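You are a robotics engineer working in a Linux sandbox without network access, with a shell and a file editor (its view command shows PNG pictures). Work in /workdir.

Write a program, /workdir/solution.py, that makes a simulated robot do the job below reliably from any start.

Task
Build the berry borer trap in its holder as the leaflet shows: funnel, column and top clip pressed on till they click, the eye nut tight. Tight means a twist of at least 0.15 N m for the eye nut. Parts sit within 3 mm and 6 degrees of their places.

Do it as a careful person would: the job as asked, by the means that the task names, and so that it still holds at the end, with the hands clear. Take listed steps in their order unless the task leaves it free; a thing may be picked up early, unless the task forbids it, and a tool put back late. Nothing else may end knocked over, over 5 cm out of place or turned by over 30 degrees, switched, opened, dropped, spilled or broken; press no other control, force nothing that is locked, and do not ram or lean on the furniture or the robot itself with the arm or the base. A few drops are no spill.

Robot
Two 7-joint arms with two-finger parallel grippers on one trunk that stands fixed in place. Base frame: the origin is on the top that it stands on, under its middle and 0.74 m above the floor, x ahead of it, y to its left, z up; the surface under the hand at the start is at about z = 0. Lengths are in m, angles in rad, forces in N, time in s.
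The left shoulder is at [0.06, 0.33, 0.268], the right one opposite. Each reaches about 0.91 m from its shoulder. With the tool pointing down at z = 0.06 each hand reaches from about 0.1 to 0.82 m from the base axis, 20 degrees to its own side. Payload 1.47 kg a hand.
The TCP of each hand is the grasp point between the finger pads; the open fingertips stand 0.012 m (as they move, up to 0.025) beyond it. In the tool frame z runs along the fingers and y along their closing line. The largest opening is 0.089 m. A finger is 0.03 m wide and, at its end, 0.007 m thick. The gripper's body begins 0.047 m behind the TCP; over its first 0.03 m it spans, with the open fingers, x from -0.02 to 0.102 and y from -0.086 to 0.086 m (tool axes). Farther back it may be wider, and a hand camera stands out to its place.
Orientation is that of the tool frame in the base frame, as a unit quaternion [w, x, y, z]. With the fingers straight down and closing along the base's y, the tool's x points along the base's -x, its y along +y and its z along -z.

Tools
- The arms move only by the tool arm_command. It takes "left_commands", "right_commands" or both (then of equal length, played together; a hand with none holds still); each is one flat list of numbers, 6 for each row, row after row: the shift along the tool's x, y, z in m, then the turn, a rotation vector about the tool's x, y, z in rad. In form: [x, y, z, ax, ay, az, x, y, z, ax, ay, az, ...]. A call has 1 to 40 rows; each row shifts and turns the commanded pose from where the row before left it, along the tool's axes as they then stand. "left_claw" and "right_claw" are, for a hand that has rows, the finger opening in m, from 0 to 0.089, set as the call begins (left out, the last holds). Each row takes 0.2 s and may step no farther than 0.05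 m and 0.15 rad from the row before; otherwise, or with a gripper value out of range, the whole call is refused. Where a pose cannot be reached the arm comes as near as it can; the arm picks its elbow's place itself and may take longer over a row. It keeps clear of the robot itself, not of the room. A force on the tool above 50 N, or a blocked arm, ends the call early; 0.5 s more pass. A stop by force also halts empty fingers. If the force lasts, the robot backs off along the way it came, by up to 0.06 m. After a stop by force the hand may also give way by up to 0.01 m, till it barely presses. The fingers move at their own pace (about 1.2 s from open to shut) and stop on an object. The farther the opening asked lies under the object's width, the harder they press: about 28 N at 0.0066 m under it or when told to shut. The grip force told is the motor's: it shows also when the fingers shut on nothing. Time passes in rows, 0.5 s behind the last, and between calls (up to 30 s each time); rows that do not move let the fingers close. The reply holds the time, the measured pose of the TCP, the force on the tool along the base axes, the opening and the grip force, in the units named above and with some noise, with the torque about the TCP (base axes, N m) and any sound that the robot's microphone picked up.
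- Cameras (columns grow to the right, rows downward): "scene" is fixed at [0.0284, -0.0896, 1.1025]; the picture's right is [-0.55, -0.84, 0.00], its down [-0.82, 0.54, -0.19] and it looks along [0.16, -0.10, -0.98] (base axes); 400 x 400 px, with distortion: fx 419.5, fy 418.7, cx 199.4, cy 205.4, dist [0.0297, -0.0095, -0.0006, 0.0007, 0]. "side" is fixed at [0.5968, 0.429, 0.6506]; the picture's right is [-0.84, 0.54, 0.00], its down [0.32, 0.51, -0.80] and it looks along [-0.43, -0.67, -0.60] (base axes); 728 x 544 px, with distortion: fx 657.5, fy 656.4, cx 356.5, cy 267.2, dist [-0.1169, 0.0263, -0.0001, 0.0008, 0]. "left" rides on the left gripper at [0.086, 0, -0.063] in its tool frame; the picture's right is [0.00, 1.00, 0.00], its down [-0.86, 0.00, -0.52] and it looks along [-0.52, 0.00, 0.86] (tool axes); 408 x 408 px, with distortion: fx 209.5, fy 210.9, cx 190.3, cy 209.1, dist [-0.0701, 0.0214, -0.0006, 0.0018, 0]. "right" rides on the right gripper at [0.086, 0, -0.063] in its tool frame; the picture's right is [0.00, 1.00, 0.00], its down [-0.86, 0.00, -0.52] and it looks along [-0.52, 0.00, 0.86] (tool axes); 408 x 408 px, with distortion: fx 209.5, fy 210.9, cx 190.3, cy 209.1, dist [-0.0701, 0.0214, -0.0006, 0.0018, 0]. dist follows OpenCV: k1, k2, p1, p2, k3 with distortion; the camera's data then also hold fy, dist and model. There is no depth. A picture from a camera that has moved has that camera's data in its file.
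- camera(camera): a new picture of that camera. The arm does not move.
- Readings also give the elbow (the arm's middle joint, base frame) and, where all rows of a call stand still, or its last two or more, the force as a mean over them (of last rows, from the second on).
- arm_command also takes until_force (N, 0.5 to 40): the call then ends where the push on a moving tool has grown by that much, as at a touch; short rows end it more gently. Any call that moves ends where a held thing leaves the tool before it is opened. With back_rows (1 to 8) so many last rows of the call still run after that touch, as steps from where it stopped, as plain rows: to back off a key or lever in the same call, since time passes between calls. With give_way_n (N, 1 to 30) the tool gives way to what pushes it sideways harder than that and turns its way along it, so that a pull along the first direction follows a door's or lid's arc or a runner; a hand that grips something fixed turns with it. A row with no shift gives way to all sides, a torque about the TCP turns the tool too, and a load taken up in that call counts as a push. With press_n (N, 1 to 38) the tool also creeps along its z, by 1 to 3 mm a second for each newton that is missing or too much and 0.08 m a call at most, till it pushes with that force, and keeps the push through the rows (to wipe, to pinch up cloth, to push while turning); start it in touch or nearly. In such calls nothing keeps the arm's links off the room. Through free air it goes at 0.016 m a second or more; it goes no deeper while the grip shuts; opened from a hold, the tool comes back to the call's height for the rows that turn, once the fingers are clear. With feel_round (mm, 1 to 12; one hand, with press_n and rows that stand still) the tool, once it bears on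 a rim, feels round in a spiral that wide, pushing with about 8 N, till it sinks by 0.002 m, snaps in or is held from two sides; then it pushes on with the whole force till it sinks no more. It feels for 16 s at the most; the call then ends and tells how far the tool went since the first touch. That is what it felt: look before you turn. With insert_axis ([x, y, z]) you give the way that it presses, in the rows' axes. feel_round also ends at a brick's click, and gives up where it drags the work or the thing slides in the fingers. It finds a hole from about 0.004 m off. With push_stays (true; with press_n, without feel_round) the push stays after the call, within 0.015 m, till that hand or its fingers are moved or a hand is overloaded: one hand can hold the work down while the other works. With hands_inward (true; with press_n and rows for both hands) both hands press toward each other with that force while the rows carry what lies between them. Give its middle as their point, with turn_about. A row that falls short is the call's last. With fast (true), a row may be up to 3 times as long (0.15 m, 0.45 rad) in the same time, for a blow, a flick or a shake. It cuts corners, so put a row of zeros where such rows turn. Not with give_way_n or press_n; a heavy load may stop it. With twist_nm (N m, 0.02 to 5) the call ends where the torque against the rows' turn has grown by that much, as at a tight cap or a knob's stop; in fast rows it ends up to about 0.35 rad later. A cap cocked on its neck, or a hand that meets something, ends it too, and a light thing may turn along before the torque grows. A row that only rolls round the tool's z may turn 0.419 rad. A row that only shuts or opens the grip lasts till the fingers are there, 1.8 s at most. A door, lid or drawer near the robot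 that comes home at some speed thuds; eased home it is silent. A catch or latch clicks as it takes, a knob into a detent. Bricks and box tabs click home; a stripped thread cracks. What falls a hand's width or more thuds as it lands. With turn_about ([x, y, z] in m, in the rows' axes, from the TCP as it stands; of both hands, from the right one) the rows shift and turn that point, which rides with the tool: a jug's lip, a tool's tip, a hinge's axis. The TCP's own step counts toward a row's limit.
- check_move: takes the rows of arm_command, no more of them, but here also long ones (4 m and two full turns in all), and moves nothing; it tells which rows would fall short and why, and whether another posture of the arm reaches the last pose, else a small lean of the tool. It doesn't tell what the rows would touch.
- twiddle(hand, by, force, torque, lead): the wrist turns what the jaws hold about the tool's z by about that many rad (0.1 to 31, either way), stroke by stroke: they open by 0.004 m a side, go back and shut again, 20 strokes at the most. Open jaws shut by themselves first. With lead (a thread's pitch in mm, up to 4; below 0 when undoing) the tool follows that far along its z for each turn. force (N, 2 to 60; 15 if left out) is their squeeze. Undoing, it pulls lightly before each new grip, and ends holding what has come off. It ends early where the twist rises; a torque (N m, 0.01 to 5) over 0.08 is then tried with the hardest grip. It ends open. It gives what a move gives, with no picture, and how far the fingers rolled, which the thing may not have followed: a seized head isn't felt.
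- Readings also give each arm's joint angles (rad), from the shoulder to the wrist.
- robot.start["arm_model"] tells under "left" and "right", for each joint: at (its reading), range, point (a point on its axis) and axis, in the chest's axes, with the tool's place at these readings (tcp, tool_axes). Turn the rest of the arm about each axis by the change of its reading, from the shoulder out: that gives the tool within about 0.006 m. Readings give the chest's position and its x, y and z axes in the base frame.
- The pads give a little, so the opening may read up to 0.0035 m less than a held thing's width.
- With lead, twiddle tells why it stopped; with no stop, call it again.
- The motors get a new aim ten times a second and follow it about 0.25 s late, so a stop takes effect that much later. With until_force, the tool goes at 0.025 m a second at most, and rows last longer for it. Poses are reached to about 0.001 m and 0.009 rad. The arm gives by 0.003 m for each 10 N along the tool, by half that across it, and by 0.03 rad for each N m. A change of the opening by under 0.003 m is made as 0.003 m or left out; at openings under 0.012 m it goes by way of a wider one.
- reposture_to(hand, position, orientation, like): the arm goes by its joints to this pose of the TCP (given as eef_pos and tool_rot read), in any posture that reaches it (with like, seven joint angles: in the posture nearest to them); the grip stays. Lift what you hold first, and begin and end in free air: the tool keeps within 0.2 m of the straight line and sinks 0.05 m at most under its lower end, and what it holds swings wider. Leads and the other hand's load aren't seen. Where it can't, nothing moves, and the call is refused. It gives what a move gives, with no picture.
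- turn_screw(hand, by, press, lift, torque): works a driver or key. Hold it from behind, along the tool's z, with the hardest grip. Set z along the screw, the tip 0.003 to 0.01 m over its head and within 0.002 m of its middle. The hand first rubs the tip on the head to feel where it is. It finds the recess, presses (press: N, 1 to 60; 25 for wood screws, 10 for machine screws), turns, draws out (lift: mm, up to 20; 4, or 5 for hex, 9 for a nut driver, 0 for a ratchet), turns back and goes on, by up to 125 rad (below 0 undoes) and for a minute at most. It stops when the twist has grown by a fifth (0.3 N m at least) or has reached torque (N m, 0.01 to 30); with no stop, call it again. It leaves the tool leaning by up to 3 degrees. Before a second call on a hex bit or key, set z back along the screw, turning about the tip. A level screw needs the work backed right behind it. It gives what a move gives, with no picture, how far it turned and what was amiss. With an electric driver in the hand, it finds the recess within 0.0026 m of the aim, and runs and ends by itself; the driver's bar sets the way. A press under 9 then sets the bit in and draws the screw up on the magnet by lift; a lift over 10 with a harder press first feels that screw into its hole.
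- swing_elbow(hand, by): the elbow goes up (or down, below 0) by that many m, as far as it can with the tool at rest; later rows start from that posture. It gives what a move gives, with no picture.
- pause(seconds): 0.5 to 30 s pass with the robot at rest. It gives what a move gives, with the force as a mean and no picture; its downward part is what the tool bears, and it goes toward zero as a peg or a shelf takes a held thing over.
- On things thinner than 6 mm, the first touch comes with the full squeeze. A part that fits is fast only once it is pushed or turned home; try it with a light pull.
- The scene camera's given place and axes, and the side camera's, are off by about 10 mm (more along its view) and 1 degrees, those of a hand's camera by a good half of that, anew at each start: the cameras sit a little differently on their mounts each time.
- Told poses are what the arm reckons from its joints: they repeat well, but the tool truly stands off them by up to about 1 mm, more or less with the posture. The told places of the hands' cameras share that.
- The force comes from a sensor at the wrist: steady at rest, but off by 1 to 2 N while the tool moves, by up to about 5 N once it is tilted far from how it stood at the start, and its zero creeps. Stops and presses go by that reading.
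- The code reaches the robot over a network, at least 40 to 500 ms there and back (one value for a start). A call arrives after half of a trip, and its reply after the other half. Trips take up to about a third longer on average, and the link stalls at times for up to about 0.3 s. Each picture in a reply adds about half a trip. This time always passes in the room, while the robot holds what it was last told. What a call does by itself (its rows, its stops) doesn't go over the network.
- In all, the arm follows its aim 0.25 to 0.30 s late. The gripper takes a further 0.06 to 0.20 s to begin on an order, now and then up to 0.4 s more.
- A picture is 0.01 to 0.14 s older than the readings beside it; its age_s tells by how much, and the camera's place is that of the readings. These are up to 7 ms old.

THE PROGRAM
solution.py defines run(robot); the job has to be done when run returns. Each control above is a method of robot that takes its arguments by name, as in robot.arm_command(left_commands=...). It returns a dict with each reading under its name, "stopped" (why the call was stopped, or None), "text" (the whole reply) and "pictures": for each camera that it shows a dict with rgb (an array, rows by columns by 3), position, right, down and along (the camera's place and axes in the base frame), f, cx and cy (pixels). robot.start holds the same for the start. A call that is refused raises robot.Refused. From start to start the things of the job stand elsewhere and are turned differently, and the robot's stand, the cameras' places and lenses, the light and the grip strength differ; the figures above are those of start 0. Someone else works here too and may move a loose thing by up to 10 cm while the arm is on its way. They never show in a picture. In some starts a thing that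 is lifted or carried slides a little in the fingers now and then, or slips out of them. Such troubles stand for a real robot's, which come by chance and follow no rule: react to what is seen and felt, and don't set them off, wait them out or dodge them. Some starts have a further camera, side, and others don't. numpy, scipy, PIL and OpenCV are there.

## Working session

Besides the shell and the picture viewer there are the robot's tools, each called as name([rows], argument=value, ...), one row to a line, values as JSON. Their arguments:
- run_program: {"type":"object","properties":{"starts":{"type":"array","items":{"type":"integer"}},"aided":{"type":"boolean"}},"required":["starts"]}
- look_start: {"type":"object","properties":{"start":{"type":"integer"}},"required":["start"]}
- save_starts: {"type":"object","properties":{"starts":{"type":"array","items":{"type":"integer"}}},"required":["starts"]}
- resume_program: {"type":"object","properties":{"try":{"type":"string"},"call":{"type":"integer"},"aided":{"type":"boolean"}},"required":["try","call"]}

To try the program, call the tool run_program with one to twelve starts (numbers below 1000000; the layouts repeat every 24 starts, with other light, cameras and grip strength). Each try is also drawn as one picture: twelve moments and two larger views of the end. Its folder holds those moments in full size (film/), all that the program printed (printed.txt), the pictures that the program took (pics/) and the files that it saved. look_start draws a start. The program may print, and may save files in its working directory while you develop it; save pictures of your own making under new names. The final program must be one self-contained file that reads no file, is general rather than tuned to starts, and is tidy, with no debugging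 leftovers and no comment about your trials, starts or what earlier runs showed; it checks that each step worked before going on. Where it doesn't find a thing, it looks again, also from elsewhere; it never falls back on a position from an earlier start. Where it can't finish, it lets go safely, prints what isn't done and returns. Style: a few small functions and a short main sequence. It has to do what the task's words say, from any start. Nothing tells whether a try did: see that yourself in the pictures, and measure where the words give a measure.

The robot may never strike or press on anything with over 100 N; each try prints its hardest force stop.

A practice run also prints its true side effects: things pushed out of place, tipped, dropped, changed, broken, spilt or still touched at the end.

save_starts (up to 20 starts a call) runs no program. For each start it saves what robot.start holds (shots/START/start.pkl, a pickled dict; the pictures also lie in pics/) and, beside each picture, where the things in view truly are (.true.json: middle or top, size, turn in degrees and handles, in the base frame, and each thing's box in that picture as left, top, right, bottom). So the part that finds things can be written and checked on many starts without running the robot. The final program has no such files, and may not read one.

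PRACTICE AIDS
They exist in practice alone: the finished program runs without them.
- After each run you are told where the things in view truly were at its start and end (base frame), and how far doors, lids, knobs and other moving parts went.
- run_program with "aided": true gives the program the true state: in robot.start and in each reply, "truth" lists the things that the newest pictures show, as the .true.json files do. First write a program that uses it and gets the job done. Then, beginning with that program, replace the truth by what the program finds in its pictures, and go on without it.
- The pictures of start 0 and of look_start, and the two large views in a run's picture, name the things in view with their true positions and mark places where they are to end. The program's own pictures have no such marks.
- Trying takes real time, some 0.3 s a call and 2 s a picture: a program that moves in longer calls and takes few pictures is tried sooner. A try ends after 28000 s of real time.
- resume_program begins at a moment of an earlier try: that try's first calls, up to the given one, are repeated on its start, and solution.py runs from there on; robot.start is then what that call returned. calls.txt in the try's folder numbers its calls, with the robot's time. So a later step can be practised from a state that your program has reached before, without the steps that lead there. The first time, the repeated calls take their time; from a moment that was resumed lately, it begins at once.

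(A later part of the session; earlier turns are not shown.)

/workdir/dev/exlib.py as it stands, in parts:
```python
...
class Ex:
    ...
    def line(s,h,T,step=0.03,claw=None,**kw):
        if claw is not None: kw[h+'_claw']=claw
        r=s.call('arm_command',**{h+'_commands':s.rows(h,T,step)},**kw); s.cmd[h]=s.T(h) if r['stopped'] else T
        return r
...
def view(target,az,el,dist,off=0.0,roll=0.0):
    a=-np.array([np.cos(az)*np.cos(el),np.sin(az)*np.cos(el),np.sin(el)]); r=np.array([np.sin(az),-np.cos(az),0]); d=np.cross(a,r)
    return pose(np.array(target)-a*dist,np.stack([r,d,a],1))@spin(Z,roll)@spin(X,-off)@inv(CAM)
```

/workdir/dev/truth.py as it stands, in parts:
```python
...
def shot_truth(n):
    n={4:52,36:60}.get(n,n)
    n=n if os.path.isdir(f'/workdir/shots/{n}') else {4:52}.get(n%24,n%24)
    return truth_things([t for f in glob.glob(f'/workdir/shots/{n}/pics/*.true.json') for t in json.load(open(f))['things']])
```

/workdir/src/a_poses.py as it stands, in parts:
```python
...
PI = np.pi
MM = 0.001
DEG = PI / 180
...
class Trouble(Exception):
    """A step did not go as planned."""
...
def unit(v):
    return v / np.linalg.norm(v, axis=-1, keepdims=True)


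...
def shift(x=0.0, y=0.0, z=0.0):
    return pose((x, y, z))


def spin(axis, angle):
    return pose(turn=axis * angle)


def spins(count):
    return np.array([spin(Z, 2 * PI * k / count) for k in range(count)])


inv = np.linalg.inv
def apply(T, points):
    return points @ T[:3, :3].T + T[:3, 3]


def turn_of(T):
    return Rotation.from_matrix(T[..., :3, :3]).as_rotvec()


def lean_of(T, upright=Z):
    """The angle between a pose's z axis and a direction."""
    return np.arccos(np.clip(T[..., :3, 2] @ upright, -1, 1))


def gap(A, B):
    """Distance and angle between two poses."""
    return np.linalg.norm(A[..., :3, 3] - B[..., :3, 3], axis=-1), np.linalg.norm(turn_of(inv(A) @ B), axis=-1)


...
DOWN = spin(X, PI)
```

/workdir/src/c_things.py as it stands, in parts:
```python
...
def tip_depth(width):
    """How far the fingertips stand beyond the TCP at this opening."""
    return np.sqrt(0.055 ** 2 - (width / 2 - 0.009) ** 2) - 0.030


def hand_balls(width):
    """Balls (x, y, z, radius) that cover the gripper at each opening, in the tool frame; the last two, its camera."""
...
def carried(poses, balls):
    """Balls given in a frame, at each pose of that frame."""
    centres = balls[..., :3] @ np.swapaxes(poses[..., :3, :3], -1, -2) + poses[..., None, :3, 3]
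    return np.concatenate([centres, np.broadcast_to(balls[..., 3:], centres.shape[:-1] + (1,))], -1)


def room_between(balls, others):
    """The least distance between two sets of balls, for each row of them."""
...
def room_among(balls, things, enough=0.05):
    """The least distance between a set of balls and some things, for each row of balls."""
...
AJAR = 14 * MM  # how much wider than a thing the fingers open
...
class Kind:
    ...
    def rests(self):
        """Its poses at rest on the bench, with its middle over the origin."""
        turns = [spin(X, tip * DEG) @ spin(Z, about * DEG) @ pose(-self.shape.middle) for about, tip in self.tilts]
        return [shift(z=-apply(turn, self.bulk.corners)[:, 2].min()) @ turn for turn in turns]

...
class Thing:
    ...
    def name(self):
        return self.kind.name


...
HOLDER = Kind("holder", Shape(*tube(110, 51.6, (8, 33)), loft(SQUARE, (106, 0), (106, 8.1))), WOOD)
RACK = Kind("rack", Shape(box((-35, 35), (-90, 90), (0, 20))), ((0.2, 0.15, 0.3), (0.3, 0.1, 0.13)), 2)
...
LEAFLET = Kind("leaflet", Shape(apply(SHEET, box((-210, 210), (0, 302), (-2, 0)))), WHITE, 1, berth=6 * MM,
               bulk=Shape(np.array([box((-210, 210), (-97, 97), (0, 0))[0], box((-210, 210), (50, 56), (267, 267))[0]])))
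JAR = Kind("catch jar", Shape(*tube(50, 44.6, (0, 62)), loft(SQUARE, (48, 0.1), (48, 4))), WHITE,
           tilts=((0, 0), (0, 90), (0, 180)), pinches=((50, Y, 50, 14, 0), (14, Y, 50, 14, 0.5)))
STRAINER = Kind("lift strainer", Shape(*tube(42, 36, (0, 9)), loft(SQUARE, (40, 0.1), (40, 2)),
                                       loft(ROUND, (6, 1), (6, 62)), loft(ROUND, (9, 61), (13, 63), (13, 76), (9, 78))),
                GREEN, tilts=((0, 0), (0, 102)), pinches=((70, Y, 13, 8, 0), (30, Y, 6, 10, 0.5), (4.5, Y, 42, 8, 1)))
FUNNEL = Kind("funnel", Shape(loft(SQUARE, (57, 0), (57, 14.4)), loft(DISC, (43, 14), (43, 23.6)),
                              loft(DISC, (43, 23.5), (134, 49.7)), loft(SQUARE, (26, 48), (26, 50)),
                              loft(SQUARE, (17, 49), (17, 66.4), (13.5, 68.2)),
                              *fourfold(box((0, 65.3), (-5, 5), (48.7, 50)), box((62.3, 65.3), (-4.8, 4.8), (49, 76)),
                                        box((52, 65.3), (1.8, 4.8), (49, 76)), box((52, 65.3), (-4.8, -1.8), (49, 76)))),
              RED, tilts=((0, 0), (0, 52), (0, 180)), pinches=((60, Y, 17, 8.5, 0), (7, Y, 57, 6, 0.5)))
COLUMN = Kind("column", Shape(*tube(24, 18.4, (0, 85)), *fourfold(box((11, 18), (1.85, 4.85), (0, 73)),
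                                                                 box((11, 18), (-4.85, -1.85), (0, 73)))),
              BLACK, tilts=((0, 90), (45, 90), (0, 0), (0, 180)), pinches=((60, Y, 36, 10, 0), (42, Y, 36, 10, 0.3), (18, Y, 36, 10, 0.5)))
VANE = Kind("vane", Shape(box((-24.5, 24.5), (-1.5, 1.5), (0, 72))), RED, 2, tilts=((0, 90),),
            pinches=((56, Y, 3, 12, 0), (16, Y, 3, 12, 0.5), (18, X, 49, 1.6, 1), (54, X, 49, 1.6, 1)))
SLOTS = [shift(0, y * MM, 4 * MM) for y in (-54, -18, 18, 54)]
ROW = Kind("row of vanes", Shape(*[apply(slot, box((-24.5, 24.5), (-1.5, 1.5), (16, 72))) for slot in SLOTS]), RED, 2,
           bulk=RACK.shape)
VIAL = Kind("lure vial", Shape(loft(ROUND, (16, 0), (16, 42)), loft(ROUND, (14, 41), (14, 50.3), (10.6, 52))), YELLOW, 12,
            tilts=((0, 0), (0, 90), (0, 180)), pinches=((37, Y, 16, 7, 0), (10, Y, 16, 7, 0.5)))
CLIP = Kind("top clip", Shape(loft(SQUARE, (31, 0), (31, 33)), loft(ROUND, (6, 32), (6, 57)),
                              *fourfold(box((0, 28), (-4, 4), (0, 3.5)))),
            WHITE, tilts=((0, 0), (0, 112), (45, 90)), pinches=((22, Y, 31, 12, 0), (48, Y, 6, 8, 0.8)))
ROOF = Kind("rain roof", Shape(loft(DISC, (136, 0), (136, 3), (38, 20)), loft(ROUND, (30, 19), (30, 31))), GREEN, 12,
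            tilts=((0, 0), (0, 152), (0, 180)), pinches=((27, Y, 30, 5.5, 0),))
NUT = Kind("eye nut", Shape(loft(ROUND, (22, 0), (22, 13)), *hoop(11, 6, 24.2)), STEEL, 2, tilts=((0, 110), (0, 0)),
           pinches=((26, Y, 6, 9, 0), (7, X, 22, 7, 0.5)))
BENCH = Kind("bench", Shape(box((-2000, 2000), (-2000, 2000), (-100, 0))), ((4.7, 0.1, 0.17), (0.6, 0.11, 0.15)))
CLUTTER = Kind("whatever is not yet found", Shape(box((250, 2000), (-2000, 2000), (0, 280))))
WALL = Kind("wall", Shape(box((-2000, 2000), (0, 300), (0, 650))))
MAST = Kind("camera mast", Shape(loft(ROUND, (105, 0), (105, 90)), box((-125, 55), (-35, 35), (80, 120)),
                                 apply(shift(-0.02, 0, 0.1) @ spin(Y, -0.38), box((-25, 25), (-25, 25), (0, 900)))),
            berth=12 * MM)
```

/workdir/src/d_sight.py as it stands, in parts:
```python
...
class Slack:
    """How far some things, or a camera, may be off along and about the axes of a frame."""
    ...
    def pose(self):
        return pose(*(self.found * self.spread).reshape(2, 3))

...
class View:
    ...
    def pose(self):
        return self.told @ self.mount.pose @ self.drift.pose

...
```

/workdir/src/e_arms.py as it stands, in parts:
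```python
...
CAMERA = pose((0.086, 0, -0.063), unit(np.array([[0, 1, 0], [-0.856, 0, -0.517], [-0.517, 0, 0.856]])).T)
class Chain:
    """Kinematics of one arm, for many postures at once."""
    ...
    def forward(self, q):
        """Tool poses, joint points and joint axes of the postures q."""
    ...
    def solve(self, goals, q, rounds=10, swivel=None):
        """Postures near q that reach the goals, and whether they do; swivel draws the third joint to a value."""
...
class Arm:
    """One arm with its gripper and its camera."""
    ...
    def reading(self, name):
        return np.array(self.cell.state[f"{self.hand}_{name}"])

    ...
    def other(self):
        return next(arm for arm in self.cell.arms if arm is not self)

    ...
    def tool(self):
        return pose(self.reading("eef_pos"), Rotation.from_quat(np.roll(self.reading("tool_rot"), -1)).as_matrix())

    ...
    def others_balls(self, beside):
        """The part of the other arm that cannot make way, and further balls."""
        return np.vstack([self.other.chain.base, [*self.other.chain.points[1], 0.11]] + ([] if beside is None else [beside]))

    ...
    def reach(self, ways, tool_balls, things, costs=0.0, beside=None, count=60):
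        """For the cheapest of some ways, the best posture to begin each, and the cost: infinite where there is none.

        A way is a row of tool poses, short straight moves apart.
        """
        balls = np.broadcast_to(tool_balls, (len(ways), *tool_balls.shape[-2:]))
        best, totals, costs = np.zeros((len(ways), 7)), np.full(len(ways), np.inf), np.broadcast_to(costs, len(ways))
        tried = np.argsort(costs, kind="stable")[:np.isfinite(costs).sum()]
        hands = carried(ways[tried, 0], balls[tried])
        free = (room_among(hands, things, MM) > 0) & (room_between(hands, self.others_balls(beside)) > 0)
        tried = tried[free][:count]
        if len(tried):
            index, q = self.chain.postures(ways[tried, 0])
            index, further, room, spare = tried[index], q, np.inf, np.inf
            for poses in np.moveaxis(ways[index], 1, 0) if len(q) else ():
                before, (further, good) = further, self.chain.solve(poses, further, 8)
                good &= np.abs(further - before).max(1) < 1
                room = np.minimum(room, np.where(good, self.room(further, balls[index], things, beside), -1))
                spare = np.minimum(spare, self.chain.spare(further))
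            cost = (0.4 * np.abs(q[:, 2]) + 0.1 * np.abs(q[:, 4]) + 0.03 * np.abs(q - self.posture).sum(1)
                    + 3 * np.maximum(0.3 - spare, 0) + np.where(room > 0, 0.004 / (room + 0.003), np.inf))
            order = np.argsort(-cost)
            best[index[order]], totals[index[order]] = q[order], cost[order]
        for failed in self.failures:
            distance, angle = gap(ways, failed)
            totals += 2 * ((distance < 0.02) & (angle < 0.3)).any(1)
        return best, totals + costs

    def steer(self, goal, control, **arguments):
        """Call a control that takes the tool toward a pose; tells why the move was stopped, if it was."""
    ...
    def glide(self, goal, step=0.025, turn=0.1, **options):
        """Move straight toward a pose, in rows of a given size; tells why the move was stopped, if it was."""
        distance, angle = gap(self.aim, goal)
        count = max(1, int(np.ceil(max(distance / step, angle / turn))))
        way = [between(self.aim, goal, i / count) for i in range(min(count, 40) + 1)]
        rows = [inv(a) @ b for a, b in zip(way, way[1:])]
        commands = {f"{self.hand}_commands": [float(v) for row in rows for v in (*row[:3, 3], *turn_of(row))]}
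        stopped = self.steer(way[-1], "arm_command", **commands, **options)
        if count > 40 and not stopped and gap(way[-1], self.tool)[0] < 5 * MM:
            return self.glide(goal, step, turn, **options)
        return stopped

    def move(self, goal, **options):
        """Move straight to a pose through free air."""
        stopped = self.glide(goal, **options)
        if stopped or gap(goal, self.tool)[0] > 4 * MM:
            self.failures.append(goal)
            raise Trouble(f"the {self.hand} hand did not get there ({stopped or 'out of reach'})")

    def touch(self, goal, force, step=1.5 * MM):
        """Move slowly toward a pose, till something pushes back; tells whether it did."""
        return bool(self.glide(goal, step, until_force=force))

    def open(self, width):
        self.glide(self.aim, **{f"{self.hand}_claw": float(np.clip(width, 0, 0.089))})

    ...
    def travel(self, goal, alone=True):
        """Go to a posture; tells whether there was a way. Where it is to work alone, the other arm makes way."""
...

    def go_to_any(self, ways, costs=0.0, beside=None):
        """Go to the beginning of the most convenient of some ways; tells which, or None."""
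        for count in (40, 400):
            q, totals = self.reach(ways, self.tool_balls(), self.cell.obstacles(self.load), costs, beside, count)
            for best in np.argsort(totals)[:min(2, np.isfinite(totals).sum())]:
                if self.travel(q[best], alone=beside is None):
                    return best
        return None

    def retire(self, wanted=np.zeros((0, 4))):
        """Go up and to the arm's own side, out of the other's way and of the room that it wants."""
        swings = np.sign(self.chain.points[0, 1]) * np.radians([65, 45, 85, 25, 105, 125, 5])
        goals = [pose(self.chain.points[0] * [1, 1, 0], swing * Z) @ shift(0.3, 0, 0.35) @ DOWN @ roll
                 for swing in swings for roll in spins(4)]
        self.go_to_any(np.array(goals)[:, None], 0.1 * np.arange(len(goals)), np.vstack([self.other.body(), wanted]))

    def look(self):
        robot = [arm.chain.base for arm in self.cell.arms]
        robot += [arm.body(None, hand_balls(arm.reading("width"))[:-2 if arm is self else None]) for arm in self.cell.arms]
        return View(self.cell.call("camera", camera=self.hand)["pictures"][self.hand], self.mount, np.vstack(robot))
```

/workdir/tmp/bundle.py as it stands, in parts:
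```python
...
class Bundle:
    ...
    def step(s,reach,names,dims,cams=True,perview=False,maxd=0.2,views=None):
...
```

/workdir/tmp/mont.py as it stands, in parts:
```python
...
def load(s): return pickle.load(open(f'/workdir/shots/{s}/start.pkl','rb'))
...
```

```bash
cd /workdir; python3 - <<'E'
s=open('src/e_arms.py').read()
s=s.replace('''        hands = carried(ways[tried, 0], balls[tried])
        free = (room_among(hands, things, MM) > 0) & (room_between(hands, self.others_balls(beside)) > 0)
        tried = tried[free][:count]
''','''        for k in (1, 0)[-ways.shape[1]:]:
            hands = carried(ways[tried[:25 * count], k], balls[tried[:25 * count]])
            tried = tried[:25 * count][(room_among(hands, things, MM) > 0)
                                       & (room_between(hands, self.others_balls(beside)) > 0)]
        tried = tried[:count]
''')
s=s.replace('[float(v) for row in rows for v in (*row[:3, 3], *turn_of(row))]','[round(float(v), 7) for row in rows for v in (*row[:3, 3], *turn_of(row))]')
a=s.index('    def go_to_any(self'); b=s.index('    def retire(self')
s=s[:a]+'''    def go_to_any(self, ways, costs=0.0, beside=None, tool_balls=None):
        """Go to the beginning of the most convenient of some ways; tells which, or None."""
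        tool_balls = self.tool_balls() if tool_balls is None else tool_balls
        for count in (40, 400)[:1 + (len(ways) > 40)]:
            q, totals = self.reach(ways, tool_balls, self.cell.obstacles(self.load), costs, beside, count)
            for best in np.argsort(totals)[:min(2, np.isfinite(totals).sum())]:
                if self.travel(q[best], alone=beside is None):
                    return best
        return None

'''+s[b:]
open('src/e_arms.py','w').write(s)
E
cat > src/f_cell.py <<'E'


# ---------------------------------------------------------------- the work cell

class Cell:
    """The robot and what is known of its surroundings."""

    def __init__(self, robot):
        self.robot, self.state, self.sounds = robot, dict(robot.start), []
        self.arms = [Arm(self, "left"), Arm(self, "right")]
        self.room = [Thing(BENCH, np.eye(4)), Thing(CLUTTER, np.eye(4))]
        self.things = [Thing(MAST, np.eye(4))]  # all whose place is known
        self.trap = []  # the holder and the parts that are set
        self.slots = []  # the vanes' places in the rack

    def call(self, control, **arguments):
        reply = getattr(self.robot, control)(**arguments)
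        self.state.update(reply)
        self.sounds += [line for line in reply["text"].splitlines() if line.startswith("heard")]
        return reply

    def obstacles(self, *but):
        return self.room + [thing for thing in self.things if thing not in but]

    def carrier(self, part):
        return next((arm for arm in self.arms if arm.load is part), None)

    def lose(self, part):
        for arm in self.arms:
            if arm.load is part:
                arm.load = None
        self.things.remove(part)
        raise Trouble(f"the {part.name} is not where it was")

    def look_at(self, target, distance, elevation, shunned=(), arms=None, beside=None):
        """A new picture of a point, if one can be had: from about so far and high, across the shunned directions."""
        choices = np.array(list(itertools.product(np.arange(16) * PI / 8, elevation + np.array([0, -0.22, 0.22]),
                                                  distance * np.array([1, 1.25, 1.55]), np.arange(4) * PI / 2)))
        cameras = np.array([pose(target) @ spin(Z, azimuth) @ spin(X, PI / 2 + high) @ shift(z=-far) @ spin(Z, roll)
                            @ spin(X, -0.15) for azimuth, high, far, roll in choices])
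        ways, sights = (cameras @ inv(CAMERA))[:, None], cameras[:, :3, 3] - target
        lines = np.dstack([target + np.linspace(0.4, 1, 10)[:, None] * sights[:, None], np.full((len(ways), 10), 0.015)])
        costs = (2 * np.abs(choices[:, 1] - elevation) + 2 * (choices[:, 2] / distance - 1)
                 + sum(2 * (unit(sights[:, :2]) @ unit(direction[:2] + 1e-9)) ** 2 for direction in shunned)
                 + 4 * (room_among(lines, [thing for thing in self.things if thing not in self.trap]) < 0)
                 + (0 if beside is None else 4 * (room_between(lines, beside) < 0)))
        plans = []
        for arm in arms or self.arms:
            own = costs + 0.5 * (1 - ways[:, 0, :3, 2] @ unit(target - arm.chain.points[1] - 0.3 * Z))
            plans.append((0 if arms else arm.reach(ways, arm.tool_balls(), self.obstacles(), own)[1].min(), arm, own))
        for _, arm, own in sorted(plans, key=lambda plan: plan[0]):
            if arm.go_to_any(ways, own, beside) is not None:
                return [arm.look()]
        return []

    def find(self, thing, views, places=()):
        """Find a thing at given places or on the bench: in some pictures, else in more and more new ones."""
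        spots = [np.array([x, y, 0]) for x in (0.08, 0.36, 0.64) for y in (-0.6, -0.3, 0, 0.25)]
        last = thing.middle * [1, 1, 0]
        for looks, target in enumerate([None] + [last] * 3 + sorted(spots, key=lambda spot: np.linalg.norm(spot - last))):
            if looks:
                views += self.look_at(target, 0.32, 1.1, [view.eye - target for view in views[-2:]])
            results = [(0.0, None)]
            for there in (Thing(thing.kind, place) for place in places):
                near = best_views(there, views, self.things)
                results.append((search(there, near, self.things, there.pose, 4 * MM, 0.1, ON_BENCH) if near else 0, there))
            if max(rating for rating, _ in results) < SURE:
                results.append(find_on_bench(thing.kind, views, self.things, thing.kind.rests[:None if looks else 1]))
            rating, found = max(results, key=lambda result: result[0])
            if rating > max(0.26 - 0.01 * looks, PLAUSIBLE):
                thing.pose = found.pose
                self.things.append(thing)
                return thing
        raise Trouble(f"the {thing.name} is nowhere to be seen")

    def panorama(self):
        for arm in self.arms:
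            arm.glide(shift(z=0.4 - arm.tool[2, 3]) @ arm.aim)
        views = []
        for roll, arm in itertools.product(spins(4), self.arms):
            station = shift(0.32, 0.62 * arm.chain.points[0, 1], 0.4) @ spin(Z, 0.3) @ roll @ DOWN
            arm.go_to_any(station[None, None], beside=arm.other.body())
            views.append(arm.look())
        return views

    def calibrate(self, views, things, reaches):
        """Fit things on the bench and the cameras' mounts together."""
        slacks = [Slack(*ON_BENCH, pose(thing.middle), [thing]) for thing in things]
        fit(views, things, slacks + [arm.mount for arm in self.arms], self.things, reaches)

    def survey(self, kinds):
        """Find the holder, the leaflet and the wall behind it, calibrate the cameras, and find the parts."""
        views, middle = self.panorama(), shift(0.35, -0.15)
        leaflet, holder = (self.find(Thing(kind, middle), views) for kind in (LEAFLET, HOLDER))
        back = leaflet.pose[:3, 1]
        depth = max([leaflet.middle @ back + 0.13] + [arm.chain.points[0] @ back + 0.17 for arm in self.arms])
        self.room[1:] = Thing(WALL, pose(depth * back, leaflet.pose[:3, :3])), Thing(CLUTTER, shift(-0.3, 0, -0.19))
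        self.trap = [holder]
        for arm in sorted(self.arms * 2, key=self.arms.index):
            views += self.look_at(holder.middle, 0.2, 1.0, [view.eye - holder.middle for view in views[-1:]], [arm])
        self.calibrate(views, [holder], (14, 10, 7, 4, 2.5, 1.5))
        row = self.find(Thing(ROW, middle), views)
        self.things.remove(row)
        self.slots = [row.pose @ slot for slot in SLOTS]
        vanes = [Thing(VANE, slot) for slot in self.slots]
        racks = [Thing(RACK, row.pose @ shift(y=y * MM)) for y in (-18, 18)]
        self.things += vanes + [max(racks, key=lambda rack: agreement(rack, views, self.things + vanes)[0])]
        parts = [self.find(Thing(kind, middle), views) for kind in kinds]
        self.calibrate(views, [holder] + parts, (2.5, 1.5, 1.5))
        self.room.pop()
        return parts + vanes

    def see_again(self, part, views):
        """Fit a loose part to close pictures; tells whether it is there."""
        turn = PI if 0.2 < lean_of(part.pose) < PI - 0.2 else PI / max(part.kind.symmetry, 4)
        return search(part, views, self.things, pose(part.middle), 10 * MM, turn, ON_BENCH) > PLAUSIBLE

    def trap_slacks(self):
        """The jar has play in the holder, and each part may sit a little off with all that it bears."""
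        return [Slack(*((0.6 * MM, (0.5, 0.5, 1.5)) if thing.kind is JAR else (0.3 * MM, 0.2)), thing.pose,
                      self.trap[i:] if thing.kind in (JAR, FUNNEL, COLUMN, CLIP) else [thing])
                for i, thing in enumerate(self.trap) if i]

    def see_load(self, arm, views):
        """Measure where a held part is against the trap, wherever it has slid; tells whether it was seen."""
        part = arm.load
        frame = pose(part.middle, (arm.tool @ spin(X, PI / 2))[:3, :3])
        fit(views, self.trap, self.trap_slacks(), self.things)
        if search(part, views, self.things, frame, 22 * MM, 0.7, IN_HAND) > PLAUSIBLE:
            fit(views, self.trap + [part], self.trap_slacks() + [Slack(*IN_HAND, frame, [part])], self.things)
            arm.hold = inv(arm.tool) @ part.pose
            return True
        part.pose = arm.tool @ arm.hold
        return False
E
cat > src/g_job.py <<'E'


# ---------------------------------------------------------------- the job

@dataclass(eq=False)
class Step:
    """A part's seat. Heights are in mm."""
    kind: Kind
    on: Kind  # the part that bears it
    place: np.ndarray  # its pose in that part's frame
    entry: float  # how far above its seat it first meets the trap
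    drop: float = 0.0  # how far above its seat it is let go
    press: tuple = ()  # for a part that clicks: the height and the opening at which the fingertips press on it

    def seats(self, cell):
        """All poses in which the part sits alike."""
        bearer = next(thing for thing in cell.trap if thing.kind is self.on)
        return bearer.pose @ self.place @ spins(12 if self.kind is NUT else self.kind.symmetry)

    def seat(self, cell, near):
        seats = self.seats(cell)
        return seats[gap(seats, near)[1].argmin()]


STEPS = [Step(JAR, HOLDER, shift(z=8 * MM), 25),
         Step(STRAINER, JAR, shift(z=4 * MM), 58),
         Step(FUNNEL, JAR, shift(z=52 * MM), 10, press=(68.2, 0)),
         Step(COLUMN, FUNNEL, shift(z=50 * MM), 18.2, press=(85, 10)),
         *[Step(VANE, COLUMN, turn @ shift(x=37.15 * MM), 73) for turn in spins(4)],
         Step(VIAL, COLUMN, shift(z=47 * MM), 38, drop=10),
         Step(CLIP, COLUMN, shift(z=73 * MM), 12, press=(33, 10)),
         Step(ROOF, CLIP, shift(z=14 * MM), 43),
         Step(NUT, CLIP, shift(z=45 * MM), 12, drop=8)]

BACK, LIFT, HOVER = 0.07, 0.08, 0.04
PECKS = np.array([(0, 0), (1, 0), (-1, 0), (0, 1), (0, -1), (1.3, 1.3), (-1.3, -1.3), (1.3, -1.3), (-1.3, 1.3)]) * 0.7 * MM


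def tilt_cost(tools):
    return 0.5 * lean_of(tools, -Z) ** 2


def picking_ways(goals, lift=LIFT):
    return np.stack([goals @ shift(z=-BACK), goals, shift(z=lift) @ goals], -3)


def setting_ways(cell, step, tools):
    """For tool poses in the part's frame and each seat, the way down to it and on, and the cost of the tool's tilt."""
    goals = (shift(z=step.drop * MM) @ step.seats(cell) @ tools[:, None]).reshape(-1, 4, 4)
    ways = [shift(z=(step.entry - step.drop) * MM + HOVER) @ goals, goals]
    if step.kind is NUT:
        ways += [goals @ spin(Z, k * PI / 4) for k in (1, 2, 3, 4)]
    return np.stack(ways + [ways[-1] @ shift(z=-0.05)], 1), tilt_cost(goals) * (100 if step.kind is NUT else 1)


def setting_costs(cell, arm, step, part, hints, count):
    """For each of a part's grips, the cost of setting it with an arm; those with low hints are tried first."""
    grips = part.kind.grips
    ways, costs = setting_ways(cell, step, grips["tool"])
    seats = len(ways) // len(grips)
    totals = arm.reach(ways, np.repeat(hand_balls(grips["width"] + AJAR), seats, 0), cell.obstacles(part),
                       costs + np.repeat(grips["cost"] + hints, seats), count=count)[1]
    return totals.reshape(-1, seats).min(1) - hints


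def variants(kind, grips):
    """The grips, once for each turn in which the part looks alike."""
    turns = spins(min(kind.symmetry, 12))
    grips = np.repeat(grips, len(turns))
    grips["tool"] = np.tile(turns, (len(grips) // len(turns), 1, 1)) @ grips["tool"]
    return grips


def takers(kind, costs, givers):
    """The grips that set a part best, and their costs for each of the giver's hands: infinite where hands would meet."""
    best = np.argsort(costs)[:96 // kind.symmetry]
    grips = kind.grips[best]
    grips["cost"] = costs[best]
    grips = variants(kind, grips)
    hands = carried(grips["tool"], hand_balls(grips["width"] + AJAR))
    room = np.array([room_between(hands, giver) for giver in givers])
    return grips, grips["cost"] + np.where(room > MM, 0.004 / np.maximum(room, MM), np.inf)


def plan_pick(cell, step, part):
    """The arm, grip and posture with which to pick a part so that it can be set, if need be by the other hand."""
    kind, plans = part.kind, []
    grips = variants(kind, kind.grips)
    goals, hands = part.pose @ grips["tool"], hand_balls(grips["width"] + AJAR)
    hints = np.minimum(tilt_cost(goals).reshape(-1, kind.symmetry).min(1), 2)
    for count, handed in ((80, False), (400, True)):
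        setting = {arm: setting_costs(cell, arm, step, part, hints, count) for arm in cell.arms}
        for arm in cell.arms:
            onward = setting[arm]
            if handed:
                givers = carried(kind.grips["tool"], hand_balls(kind.grips["width"] + AJAR))
                onward = np.minimum(onward, 2 + kind.grips["cost"] + takers(kind, setting[arm.other], givers)[1].min(1))
            q, totals = arm.reach(picking_ways(goals), hands, cell.obstacles(part),
                                  tilt_cost(goals) + np.repeat(onward, kind.symmetry), count=count)
            plans.append((totals.min(), arm, grips[totals.argmin()], q[totals.argmin()]))
        cost, *plan = min(plans, key=lambda plan: plan[0])
        if cost < (np.inf if handed else 4):
            return plan
    raise Trouble(f"no hand can get at the {part.name}")


def grasp(arm, part, grip, goal):
    """Go in along the fingers and shut them on a part."""
    arm.move(goal @ shift(z=-0.8 * BACK))
    arm.touch(goal, 6, 5 * MM)
    if gap(goal, arm.tool)[0] < 3 * MM:
        arm.open(0)
        if abs(arm.reading("width") - grip["width"]) < 2 * MM:
            return
        arm.open(grip["width"] + AJAR)
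    arm.failures.append(goal)
    arm.glide(goal @ shift(z=-BACK))
    raise Trouble(f"the {arm.hand} hand got no hold of the {part.name}")


def release(arm):
    arm.load = None
    arm.open(arm.reading("width") + AJAR)
    arm.move(arm.aim @ shift(z=-0.05))


def pick(cell, step, part):
    """Look at a part from close by, and lift it."""
    for _ in range(4):
        arm, grip, posture = plan_pick(cell, step, part)
        arm.open(grip["width"] + AJAR)
        if not arm.travel(posture):
            continue
        views = [arm.look()]
        if not cell.see_again(part, views):
            cell.things.remove(part)
            cell.find(part, views)
            continue
        goals = part.pose @ spins(part.kind.symmetry) @ grip["tool"]
        goal = goals[gap(goals, arm.tool)[1].argmin()]
        distance, angle = gap(goal @ shift(z=-BACK), arm.tool)
        hand = carried(goal, hand_balls(grip["width"] + AJAR))
        if distance < 0.015 and angle < 0.3 and room_among(hand, cell.obstacles(part)) > -MM:
            grasp(arm, part, grip, goal)
            arm.load, arm.hold = part, inv(goal) @ part.pose
            return arm.glide(shift(z=LIFT) @ arm.aim)
    raise Trouble(f"the {part.name} could not be picked")


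def plan_meeting(cell, giver, grips):
    """Postures in which the other hand can take the giver's load by one of some grips, and that grip."""
    taker, part, random = giver.other, giver.load, np.random.default_rng(len(cell.sounds) + len(giver.failures))
    poses = np.tile(np.eye(4), (6000, 1, 1))
    poses[:, :3, :3] = Rotation.from_quat(random.normal(size=(len(poses), 4))).as_matrix()
    poses[:, :3, 3] = random.uniform((0.22, -0.3, 0.14), (0.5, 0.3, 0.26), (len(poses), 3))
    grips = grips[random.integers(len(grips), size=len(poses))]
    goals = {giver: poses @ inv(giver.hold), taker: poses @ grips["tool"]}
    costs = grips["cost"] + 20 * np.maximum(0.18 - np.linalg.norm((poses[:, :3, 3] - cell.trap[0].middle)[:, :2], axis=1), 0)
    for arm, tools in goals.items():
        costs += 2 - 2 * (tools[:, :3, 2] * unit(poses[:, :3, 3] - arm.chain.points[1] - 0.15 * Z)).sum(1)
    backs = {giver: (0, 0.05), taker: (BACK, 0)}
    postures = {}
    for arm, tools in goals.items():
        ways = np.stack([tools @ shift(z=-back) for back in backs[arm]], 1)
        balls = giver.tool_balls() if arm is giver else hand_balls(grips["width"] + AJAR)
        postures[arm], costs = arm.reach(ways, balls, cell.obstacles(part), costs, count=150)
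    for best in np.argsort(costs)[:np.isfinite(costs).sum()]:
        links = [np.concatenate(arm.chain.links(q[best][None])[1:], 1)[0] for arm, q in postures.items()]
        if room_between(*links) > 0.02:
            return postures[giver][best], postures[taker][best], grips[best]
    raise Trouble(f"the hands cannot meet to pass the {part.name}")


def hand_over(cell, step, giver):
    """Pass a part to the other hand, in a grip by which it can be set."""
    taker, part = giver.other, giver.load

    def givers_hand():
        return carried(inv(giver.hold), hand_balls(giver.reading("width") + AJAR))

    setting = setting_costs(cell, taker, step, part, 0, 400)
    for _ in range(3):
        grips, (costs,) = takers(part.kind, setting, [givers_hand()])
        grips["cost"] = costs
        if not np.isfinite(costs).any():
            break
        giving, taking, grip = plan_meeting(cell, giver, grips[costs < costs.min() + 0.5])
        taker.open(grip["width"] + AJAR)
        if not (giver.travel(giving) and taker.travel(taking, alone=False)):
            continue
        if not cell.see_load(giver, [taker.look(), giver.look()]):
            break
        if room_between(carried(grip["tool"], hand_balls(grip["width"] + AJAR)), givers_hand()) > -MM:
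            grasp(taker, part, grip, part.pose @ grip["tool"])
            taker.load, taker.hold = part, inv(grip["tool"])
            release(giver)
            return taker
    put_down(cell, giver)
    raise Trouble(f"the {part.name} could not be passed to the other hand")


def put_down(cell, arm):
    """Lay a held part on a free place of the bench."""
    part, holder = arm.load, cell.trap[0]
    spots = [shift(x, y) for x in np.arange(0.15, 0.55, 0.06) for y in np.arange(-0.45, 0.3, 0.06)]
    room = room_among(np.array([[(*spot[:3, 3] + 0.03 * Z, part.kind.shape.radius)] for spot in spots]),
                      cell.obstacles(part)[1:], 0.06)
    spots = [spots[i] for i in np.argsort(np.array([gap(spot, holder.pose)[0] for spot in spots]) - 10 * room)[:6]]
    places = np.array([spot @ turn @ rest @ like for spot in spots for turn in spins(8) for rest in part.kind.rests
                       for like in spins(min(part.kind.symmetry, 4))])
    goals = places @ inv(arm.hold)
    ways = np.stack([shift(z=part.kind.shape.radius) @ goals, goals, goals @ shift(z=-0.05)], 1)
    best = arm.go_to_any(ways, tilt_cost(goals), tool_balls=hand_balls(arm.reading("width") + AJAR))
    arm.touch(shift(z=-0.02) @ goals[best] if best is not None else shift(z=-arm.aim[2, 3]) @ arm.aim, 4, 3 * MM)
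    release(arm)
    cell.things.remove(part)


def watch(cell, arm, step, shunned):
    """A picture from the other hand of where a part enters its seat."""
    target = apply(step.seats(cell)[0], (step.entry + 10) * MM * Z)
    body = arm.body(None, hand_balls(arm.reading("width") + AJAR))
    down = max(0.0, arm.load.pose[2, 3] - step.seats(cell)[0, 2, 3]) if arm.load else 0.0
    beside = np.vstack([body + [0, 0, -share * down, 0.004] for share in (0, 0.5, 1)])
    if arm.other.reading("width") < 0.08:
        arm.other.open(0.089)
    return cell.look_at(target, 0.19, 0.4, [shunned], [arm.other], beside)


def tool_over(cell, arm, step, height, aside=(0, 0)):
    """The tool pose that puts the load so many mm above its seat."""
    return step.seat(cell, arm.load.pose) @ shift(*aside, height * MM) @ inv(arm.hold)


def present(cell, step, part):
    """Bring a held part over its seat and measure it there from two sides; returns the arm that holds it."""
    for _ in range(4):
        arm = cell.carrier(part)
        ways, costs = setting_ways(cell, step, inv(arm.hold)[None])
        hand = hand_balls(arm.reading("width") + AJAR)
        if arm.go_to_any(ways, np.where(costs < 3, costs, np.inf), tool_balls=hand) is None:
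            hand_over(cell, step, arm)
            continue
        views = watch(cell, arm, step, np.cross(Z, arm.tool[:3, 1])) + [arm.look()]
        if not cell.see_load(arm, views):
            views += watch(cell, arm, step, views[0].eye - part.middle)
            if not cell.see_load(arm, views):
                put_down(cell, arm)
                raise Trouble(f"the {part.name} does not show in the hand")
        goal = tool_over(cell, arm, step, step.drop)
        if gap(goal, arm.tool)[1] < 0.15 and room_among(carried(goal, hand), cell.obstacles(part)) > -MM:
            arm.move(tool_over(cell, arm, step, step.entry + 10))
            views = [arm.other.look()]
            views += watch(cell, arm, step, views[0].eye - part.middle) + [arm.look()]
            if cell.see_load(arm, views):
                return arm
            arm.move(shift(z=HOVER) @ arm.aim)
    raise Trouble(f"the {part.name} could not be brought over its seat")


def height_of(cell, step, part):
    return (inv(step.seats(cell)[0]) @ part.pose)[2, 3] / MM


def lower(cell, arm, step):
    """Lower a held part into its seat, trying a little to the sides where it catches."""
    part, height = arm.load, step.entry
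    for aside in PECKS:
        arm.glide(tool_over(cell, arm, step, height + 3, aside), 5 * MM)
        arm.touch(tool_over(cell, arm, step, step.drop - (0 if step.drop else 2), aside), 4)
        height = height_of(cell, step, part)
        if height < step.drop + (5 if step.press or step.kind is NUT else 2):
            return
        arm.glide(tool_over(cell, arm, step, height + 3, aside), 5 * MM)
    arm.glide(tool_over(cell, arm, step, step.entry + 25), 5 * MM)
    raise Trouble(f"the {part.name} catches {height:.0f} mm above its seat")


def press_home(cell, arm, step, part):
    """Press on a part with the fingertips till it clicks."""
    height, width = np.array(step.press) * MM
    goals = part.pose @ spins(4) @ shift(z=height) @ DOWN @ shift(z=-tip_depth(width))
    arm.open(width)
    best = arm.go_to_any(np.stack([shift(z=0.02) @ goals, shift(z=3 * MM) @ goals], 1))
    if best is None:
        raise Trouble(f"no hand can press on the {part.name}")
    arm.touch(shift(z=-6 * MM) @ goals[best], 4)
    arm.glide(arm.aim, press_n=38)
    arm.steer(arm.aim, "arm_command", **{f"{arm.hand}_commands": [0.0] * 6 * 10}, press_n=38)
    arm.move(shift(z=0.05) @ goals[best])


def screw(cell, arm, step):
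    """Turn the nut down the stud by half turns till it is tight."""
    raise Trouble("not yet")


def is_seated(cell, step, part, views):
    """Fit a part that was let go at its seat to the pictures; tells whether it sits there."""
    seat = part.pose = step.seat(cell, part.pose)
    fit(views, cell.trap, cell.trap_slacks(), cell.things)
    rating = search(part, views, cell.things, pose(part.middle, seat[:3, :3]) @ spin(X, PI / 2), 16 * MM, 0.1, (3 * MM, 2))
    distance, angle = gap(step.seat(cell, part.pose), part.pose)
    return rating > PLAUSIBLE and distance < 2.5 * MM and lean_of(part.pose, seat[:3, 2]) < 5 * DEG


def set_part(cell, step, part):
    if part not in cell.things:
        cell.find(part, [], [*step.seats(cell)[:1]] + (cell.slots if part.kind is VANE else []))
    if not cell.carrier(part):
        pick(cell, step, part)
    arm = present(cell, step, part)
    lower(cell, arm, step)
    if step.kind is NUT:
        screw(cell, arm, step)
    release(arm)
    if step.press:
        press_home(cell, arm, step, part)
    if not is_seated(cell, step, part, [arm.look(), arm.other.look()]):
        raise Trouble(f"the {part.name} does not sit in its place")
    part.pose = step.seat(cell, part.pose)
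    cell.trap.append(part)


def mount(cell, step, part):
    """Set a part, trying again after each trouble."""
    for _ in range(6):
        try:
            return set_part(cell, step, part)
        except Trouble as trouble:
            print(trouble)
    raise Trouble(f"the {part.name} could not be set")


def run(robot):
    cell, steps = Cell(robot), list(STEPS)
    try:
        parts = cell.survey([FUNNEL, ROOF, JAR, COLUMN, CLIP, STRAINER, VIAL, NUT])
        while steps:
            mount(cell, steps[0], next(part for part in parts if part.kind is steps[0].kind and part not in cell.trap))
            steps.pop(0)
    except Trouble as trouble:
        print(f"Stopped: {trouble}. Not done: {', '.join(step.kind.name for step in steps)}.")
    for arm in cell.arms:
        if arm.load:
            put_down(cell, arm)
        arm.retire()
E
cat > dev/mock.py <<'E'
# kinematic stand-in for the robot, with an oracle for sight (offline only)
class Refused(Exception): pass
class Mock:
    Refused=Refused
    def __init__(s,n):
        s.start=pickle.load(open(f'/workdir/shots/{n}/start.pkl','rb')); s.n=n
        s.ch={h:Chain(s.start,h) for h in('left','right')}; s.q={h:np.array(s.start[h+'_joint angles']) for h in s.ch}
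        s.w={h:0.0888 for h in s.ch}; s.cmd={h:s.T(h) for h in s.ch}; s.calls=0; s.clock=0; s.pics=0; s.next_width=0; s.floor=None; s.reps=0
    def T(s,h): return s.ch[h].forward(s.q[h][None])[0][0]
    def reply(s,stopped=None,text=''):
        r=dict(stopped=stopped,text=text,clock=s.clock,pictures={}); s.calls+=1
        for h in s.ch:
            T=s.T(h); r.update({h+'_eef_pos':T[:3,3].tolist(),h+'_tool_rot':np.roll(Rotation.from_matrix(T[:3,:3]).as_quat(),1).tolist(),h+'_width':s.w[h],h+'_joint angles':s.q[h].tolist(),h+'_force':[0,0,0],h+'_wrist_torque':[0,0,0],h+'_finger_force':0})
        return r
    def arm_command(s,**k):
        text=''; stopped=None
        for h in s.ch:
            if h+'_claw' in k: s.w[h]=k[h+'_claw'] or s.next_width; s.clock+=0.4
            rows=np.reshape(k.get(h+'_commands',[]),(-1,6)); assert len(rows)<=40
            P=pose(k.get('turn_about',(0,0,0)))
            for row in rows:
                assert np.linalg.norm(row[:3])<=0.05 and np.linalg.norm(row[3:])<=(0.419 if not row[:5].any() else 0.15),row
                s.cmd[h]=s.cmd[h]@P@pose(row[:3],row[3:])@inv(P); s.q[h]=np.clip(s.ch[h].solve(s.cmd[h][None],s.q[h][None],3)[0][0],s.ch[h].low,s.ch[h].high); s.clock+=0.2
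        s.clock+=0.8
        if k.get('until_force',0)>20 or k.get('press_n',0)>20: text='heard: snap'
        if 'twist_nm' in k:
            s.strokes=getattr(s,'strokes',0)+1
            if s.strokes>3: stopped='twist'
        return s.reply(stopped,text)
    def reposture_to(s,hand,position,orientation,like):
        s.clock+=1+np.abs(s.q[hand]-like).max()/0.9; s.reps+=1
        s.q[hand]=np.array(like); s.cmd[hand]=s.T(hand); return s.reply()
    def camera(s,camera):
        s.pics+=1; T=s.T(camera)@CAMERA
        return dict(pictures={camera:T},stopped=None,text='')
class View:
    def __init__(s,T,mount,balls): s.pose=T; s.eye=T[:3,3]
def fit(*a,**k): pass
def search(*a,**k): return 0.5
def agreement(t,*a,**k): return [0.5-np.linalg.norm(t.middle-[x for x in TRUTH if x.kind is t.kind][0].middle)]
def best_views(t,v,o): return v
def find_on_bench(kind,views,others,rests): return 0.5,[t for t in TRUTH if t.kind is kind][0]
_grasp=grasp
def grasp(arm,part,grip,goal):
    arm.cell.robot.next_width=grip['width']; _grasp(arm,part,grip,goal); arm.cell.robot.next_width=0
    LOG.append(f"{part.name[-4:]}:{arm.hand[0]}{lean_of(goal,-Z)/DEG:.0f}/{lean_of(inv(part.pose)@goal,-Z)/DEG:.0f}"+(f"c{grip['cost']:.1f}" if grip['cost']>0 else ''))
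def holder_of(th):
    # a free place in the middle, as the truth does not list the holder
    best=[]
    for x in np.arange(0.22,0.52,0.01):
        for y in np.arange(-0.25,0.02,0.01):
            best.append((min(room_among(np.array([[x,y,0.02,0.0]]),th,0.2),0.1)-0.1*np.hypot(x-0.3,y+0.13),x,y))
    _,x,y=max(best); return Thing(HOLDER,shift(x,y)@pose(turn=[t for t in th if t.kind is LEAFLET][0].pose[:3,:3]))
def mock_run(n,alter=None):
    global TRUTH,LOG
    TRUTH=shot_truth(n); LOG=[]; TRUTH.append(holder_of(TRUTH)); TRUTH.append(Thing(ROW,[t for t in TRUTH if t.kind is RACK][0].pose@shift(y=0.018)))
    if alter: alter(TRUTH)
    m=Mock(n); t=time.time(); run(m); print(n,'calls',m.calls,'reps',m.reps,'pics',m.pics,'sim',round(m.clock),'cpu',round(time.time()-t),' '.join(LOG),flush=True)
E
cat > tmp/t1.py <<'E'
exec(open('/workdir/tmp/base2.py').read()); exec(open('/workdir/dev/mock.py').read())
def screw(*a): pass
if __name__=='__main__':
  for n in sys.argv[1:]: mock_run(int(n))
E
export OMP_NUM_THREADS=1 OPENBLAS_NUM_THREADS=1; python3 tmp/t1.py 1
```

```text
Traceback (most recent call last):
  File "/workdir/tmp/t1.py", line 4, in <module>
    for n in sys.argv[1:]: mock_run(int(n))
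                           ~~~~~~~~^^^^^^^^
  File "<string>", line 58, in mock_run
  File "/workdir/src/g_job.py", line 340, in run
    mount(cell, steps[0], next(part for part in parts if part.kind is steps[0].kind and part not in cell.trap))
    ~~~~~^^^^^^^^^^^^^^^^^^^^^^^^^^^^^^^^^^^^^^^^^^^^^^^^^^^^^^^^^^^^^^^^^^^^^^^^^^^^^^^^^^^^^^^^^^^^^^^^^^^^^^
  File "/workdir/src/g_job.py", line 329, in mount
    return set_part(cell, step, part)
  File "/workdir/src/g_job.py", line 312, in set_part
    arm = present(cell, step, part)
  File "/workdir/src/g_job.py", line 254, in present
    views += watch(cell, arm, step, views[0].eye - part.middle) + [arm.look()]
             ~~~~~^^^^^^^^^^^^^^^^^^^^^^^^^^^^^^^^^^^^^^^^^^^^^
  File "/workdir/src/g_job.py", line 227, in watch
    return cell.look_at(target, 0.19, 0.4, [shunned], [arm.other], beside)
           ~~~~~~~~~~~~^^^^^^^^^^^^^^^^^^^^^^^^^^^^^^^^^^^^^^^^^^^^^^^^^^^
  File "/workdir/src/f_cell.py", line 52, in look_at
    if arm.go_to_any(ways, own, beside) is not None:
       ~~~~~~~~~~~~~^^^^^^^^^^^^^^^^^^^
  File "/workdir/src/e_arms.py", line 269, in go_to_any
    q, totals = self.reach(ways, tool_balls, self.cell.obstacles(self.load), costs, beside, count)
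                ~~~~~~~~~~^^^^^^^^^^^^^^^^^^^^^^^^^^^^^^^^^^^^^^^^^^^^^^^^^^^^^^^^^^^^^^^^^^^^^^^^
  File "/workdir/src/e_arms.py", line 149, in reach
    distance, angle = gap(ways, failed)
                      ~~~^^^^^^^^^^^^^^
  File "/workdir/src/a_poses.py", line 72, in gap
    return np.linalg.norm(A[..., :3, 3] - B[..., :3, 3], axis=-1), np.linalg.norm(turn_of(inv(A) @ B), axis=-1)
                                                                                  ~~~~~~~^^^^^^^^^^^^
  File "/workdir/src/a_poses.py", line 62, in turn_of
    return Rotation.from_matrix(T[..., :3, :3]).as_rotvec()
           ~~~~~~~~~~~~~~~~~~~~^^^^^^^^^^^^^^^^
  File "scipy/spatial/transform/_rotation.pyx", line 1128, in scipy.spatial.transform._rotation.Rotation.from_matrix
ValueError: Expected `matrix` to have shape (3, 3) or (N, 3, 3), got (576, 1, 3, 3)
```

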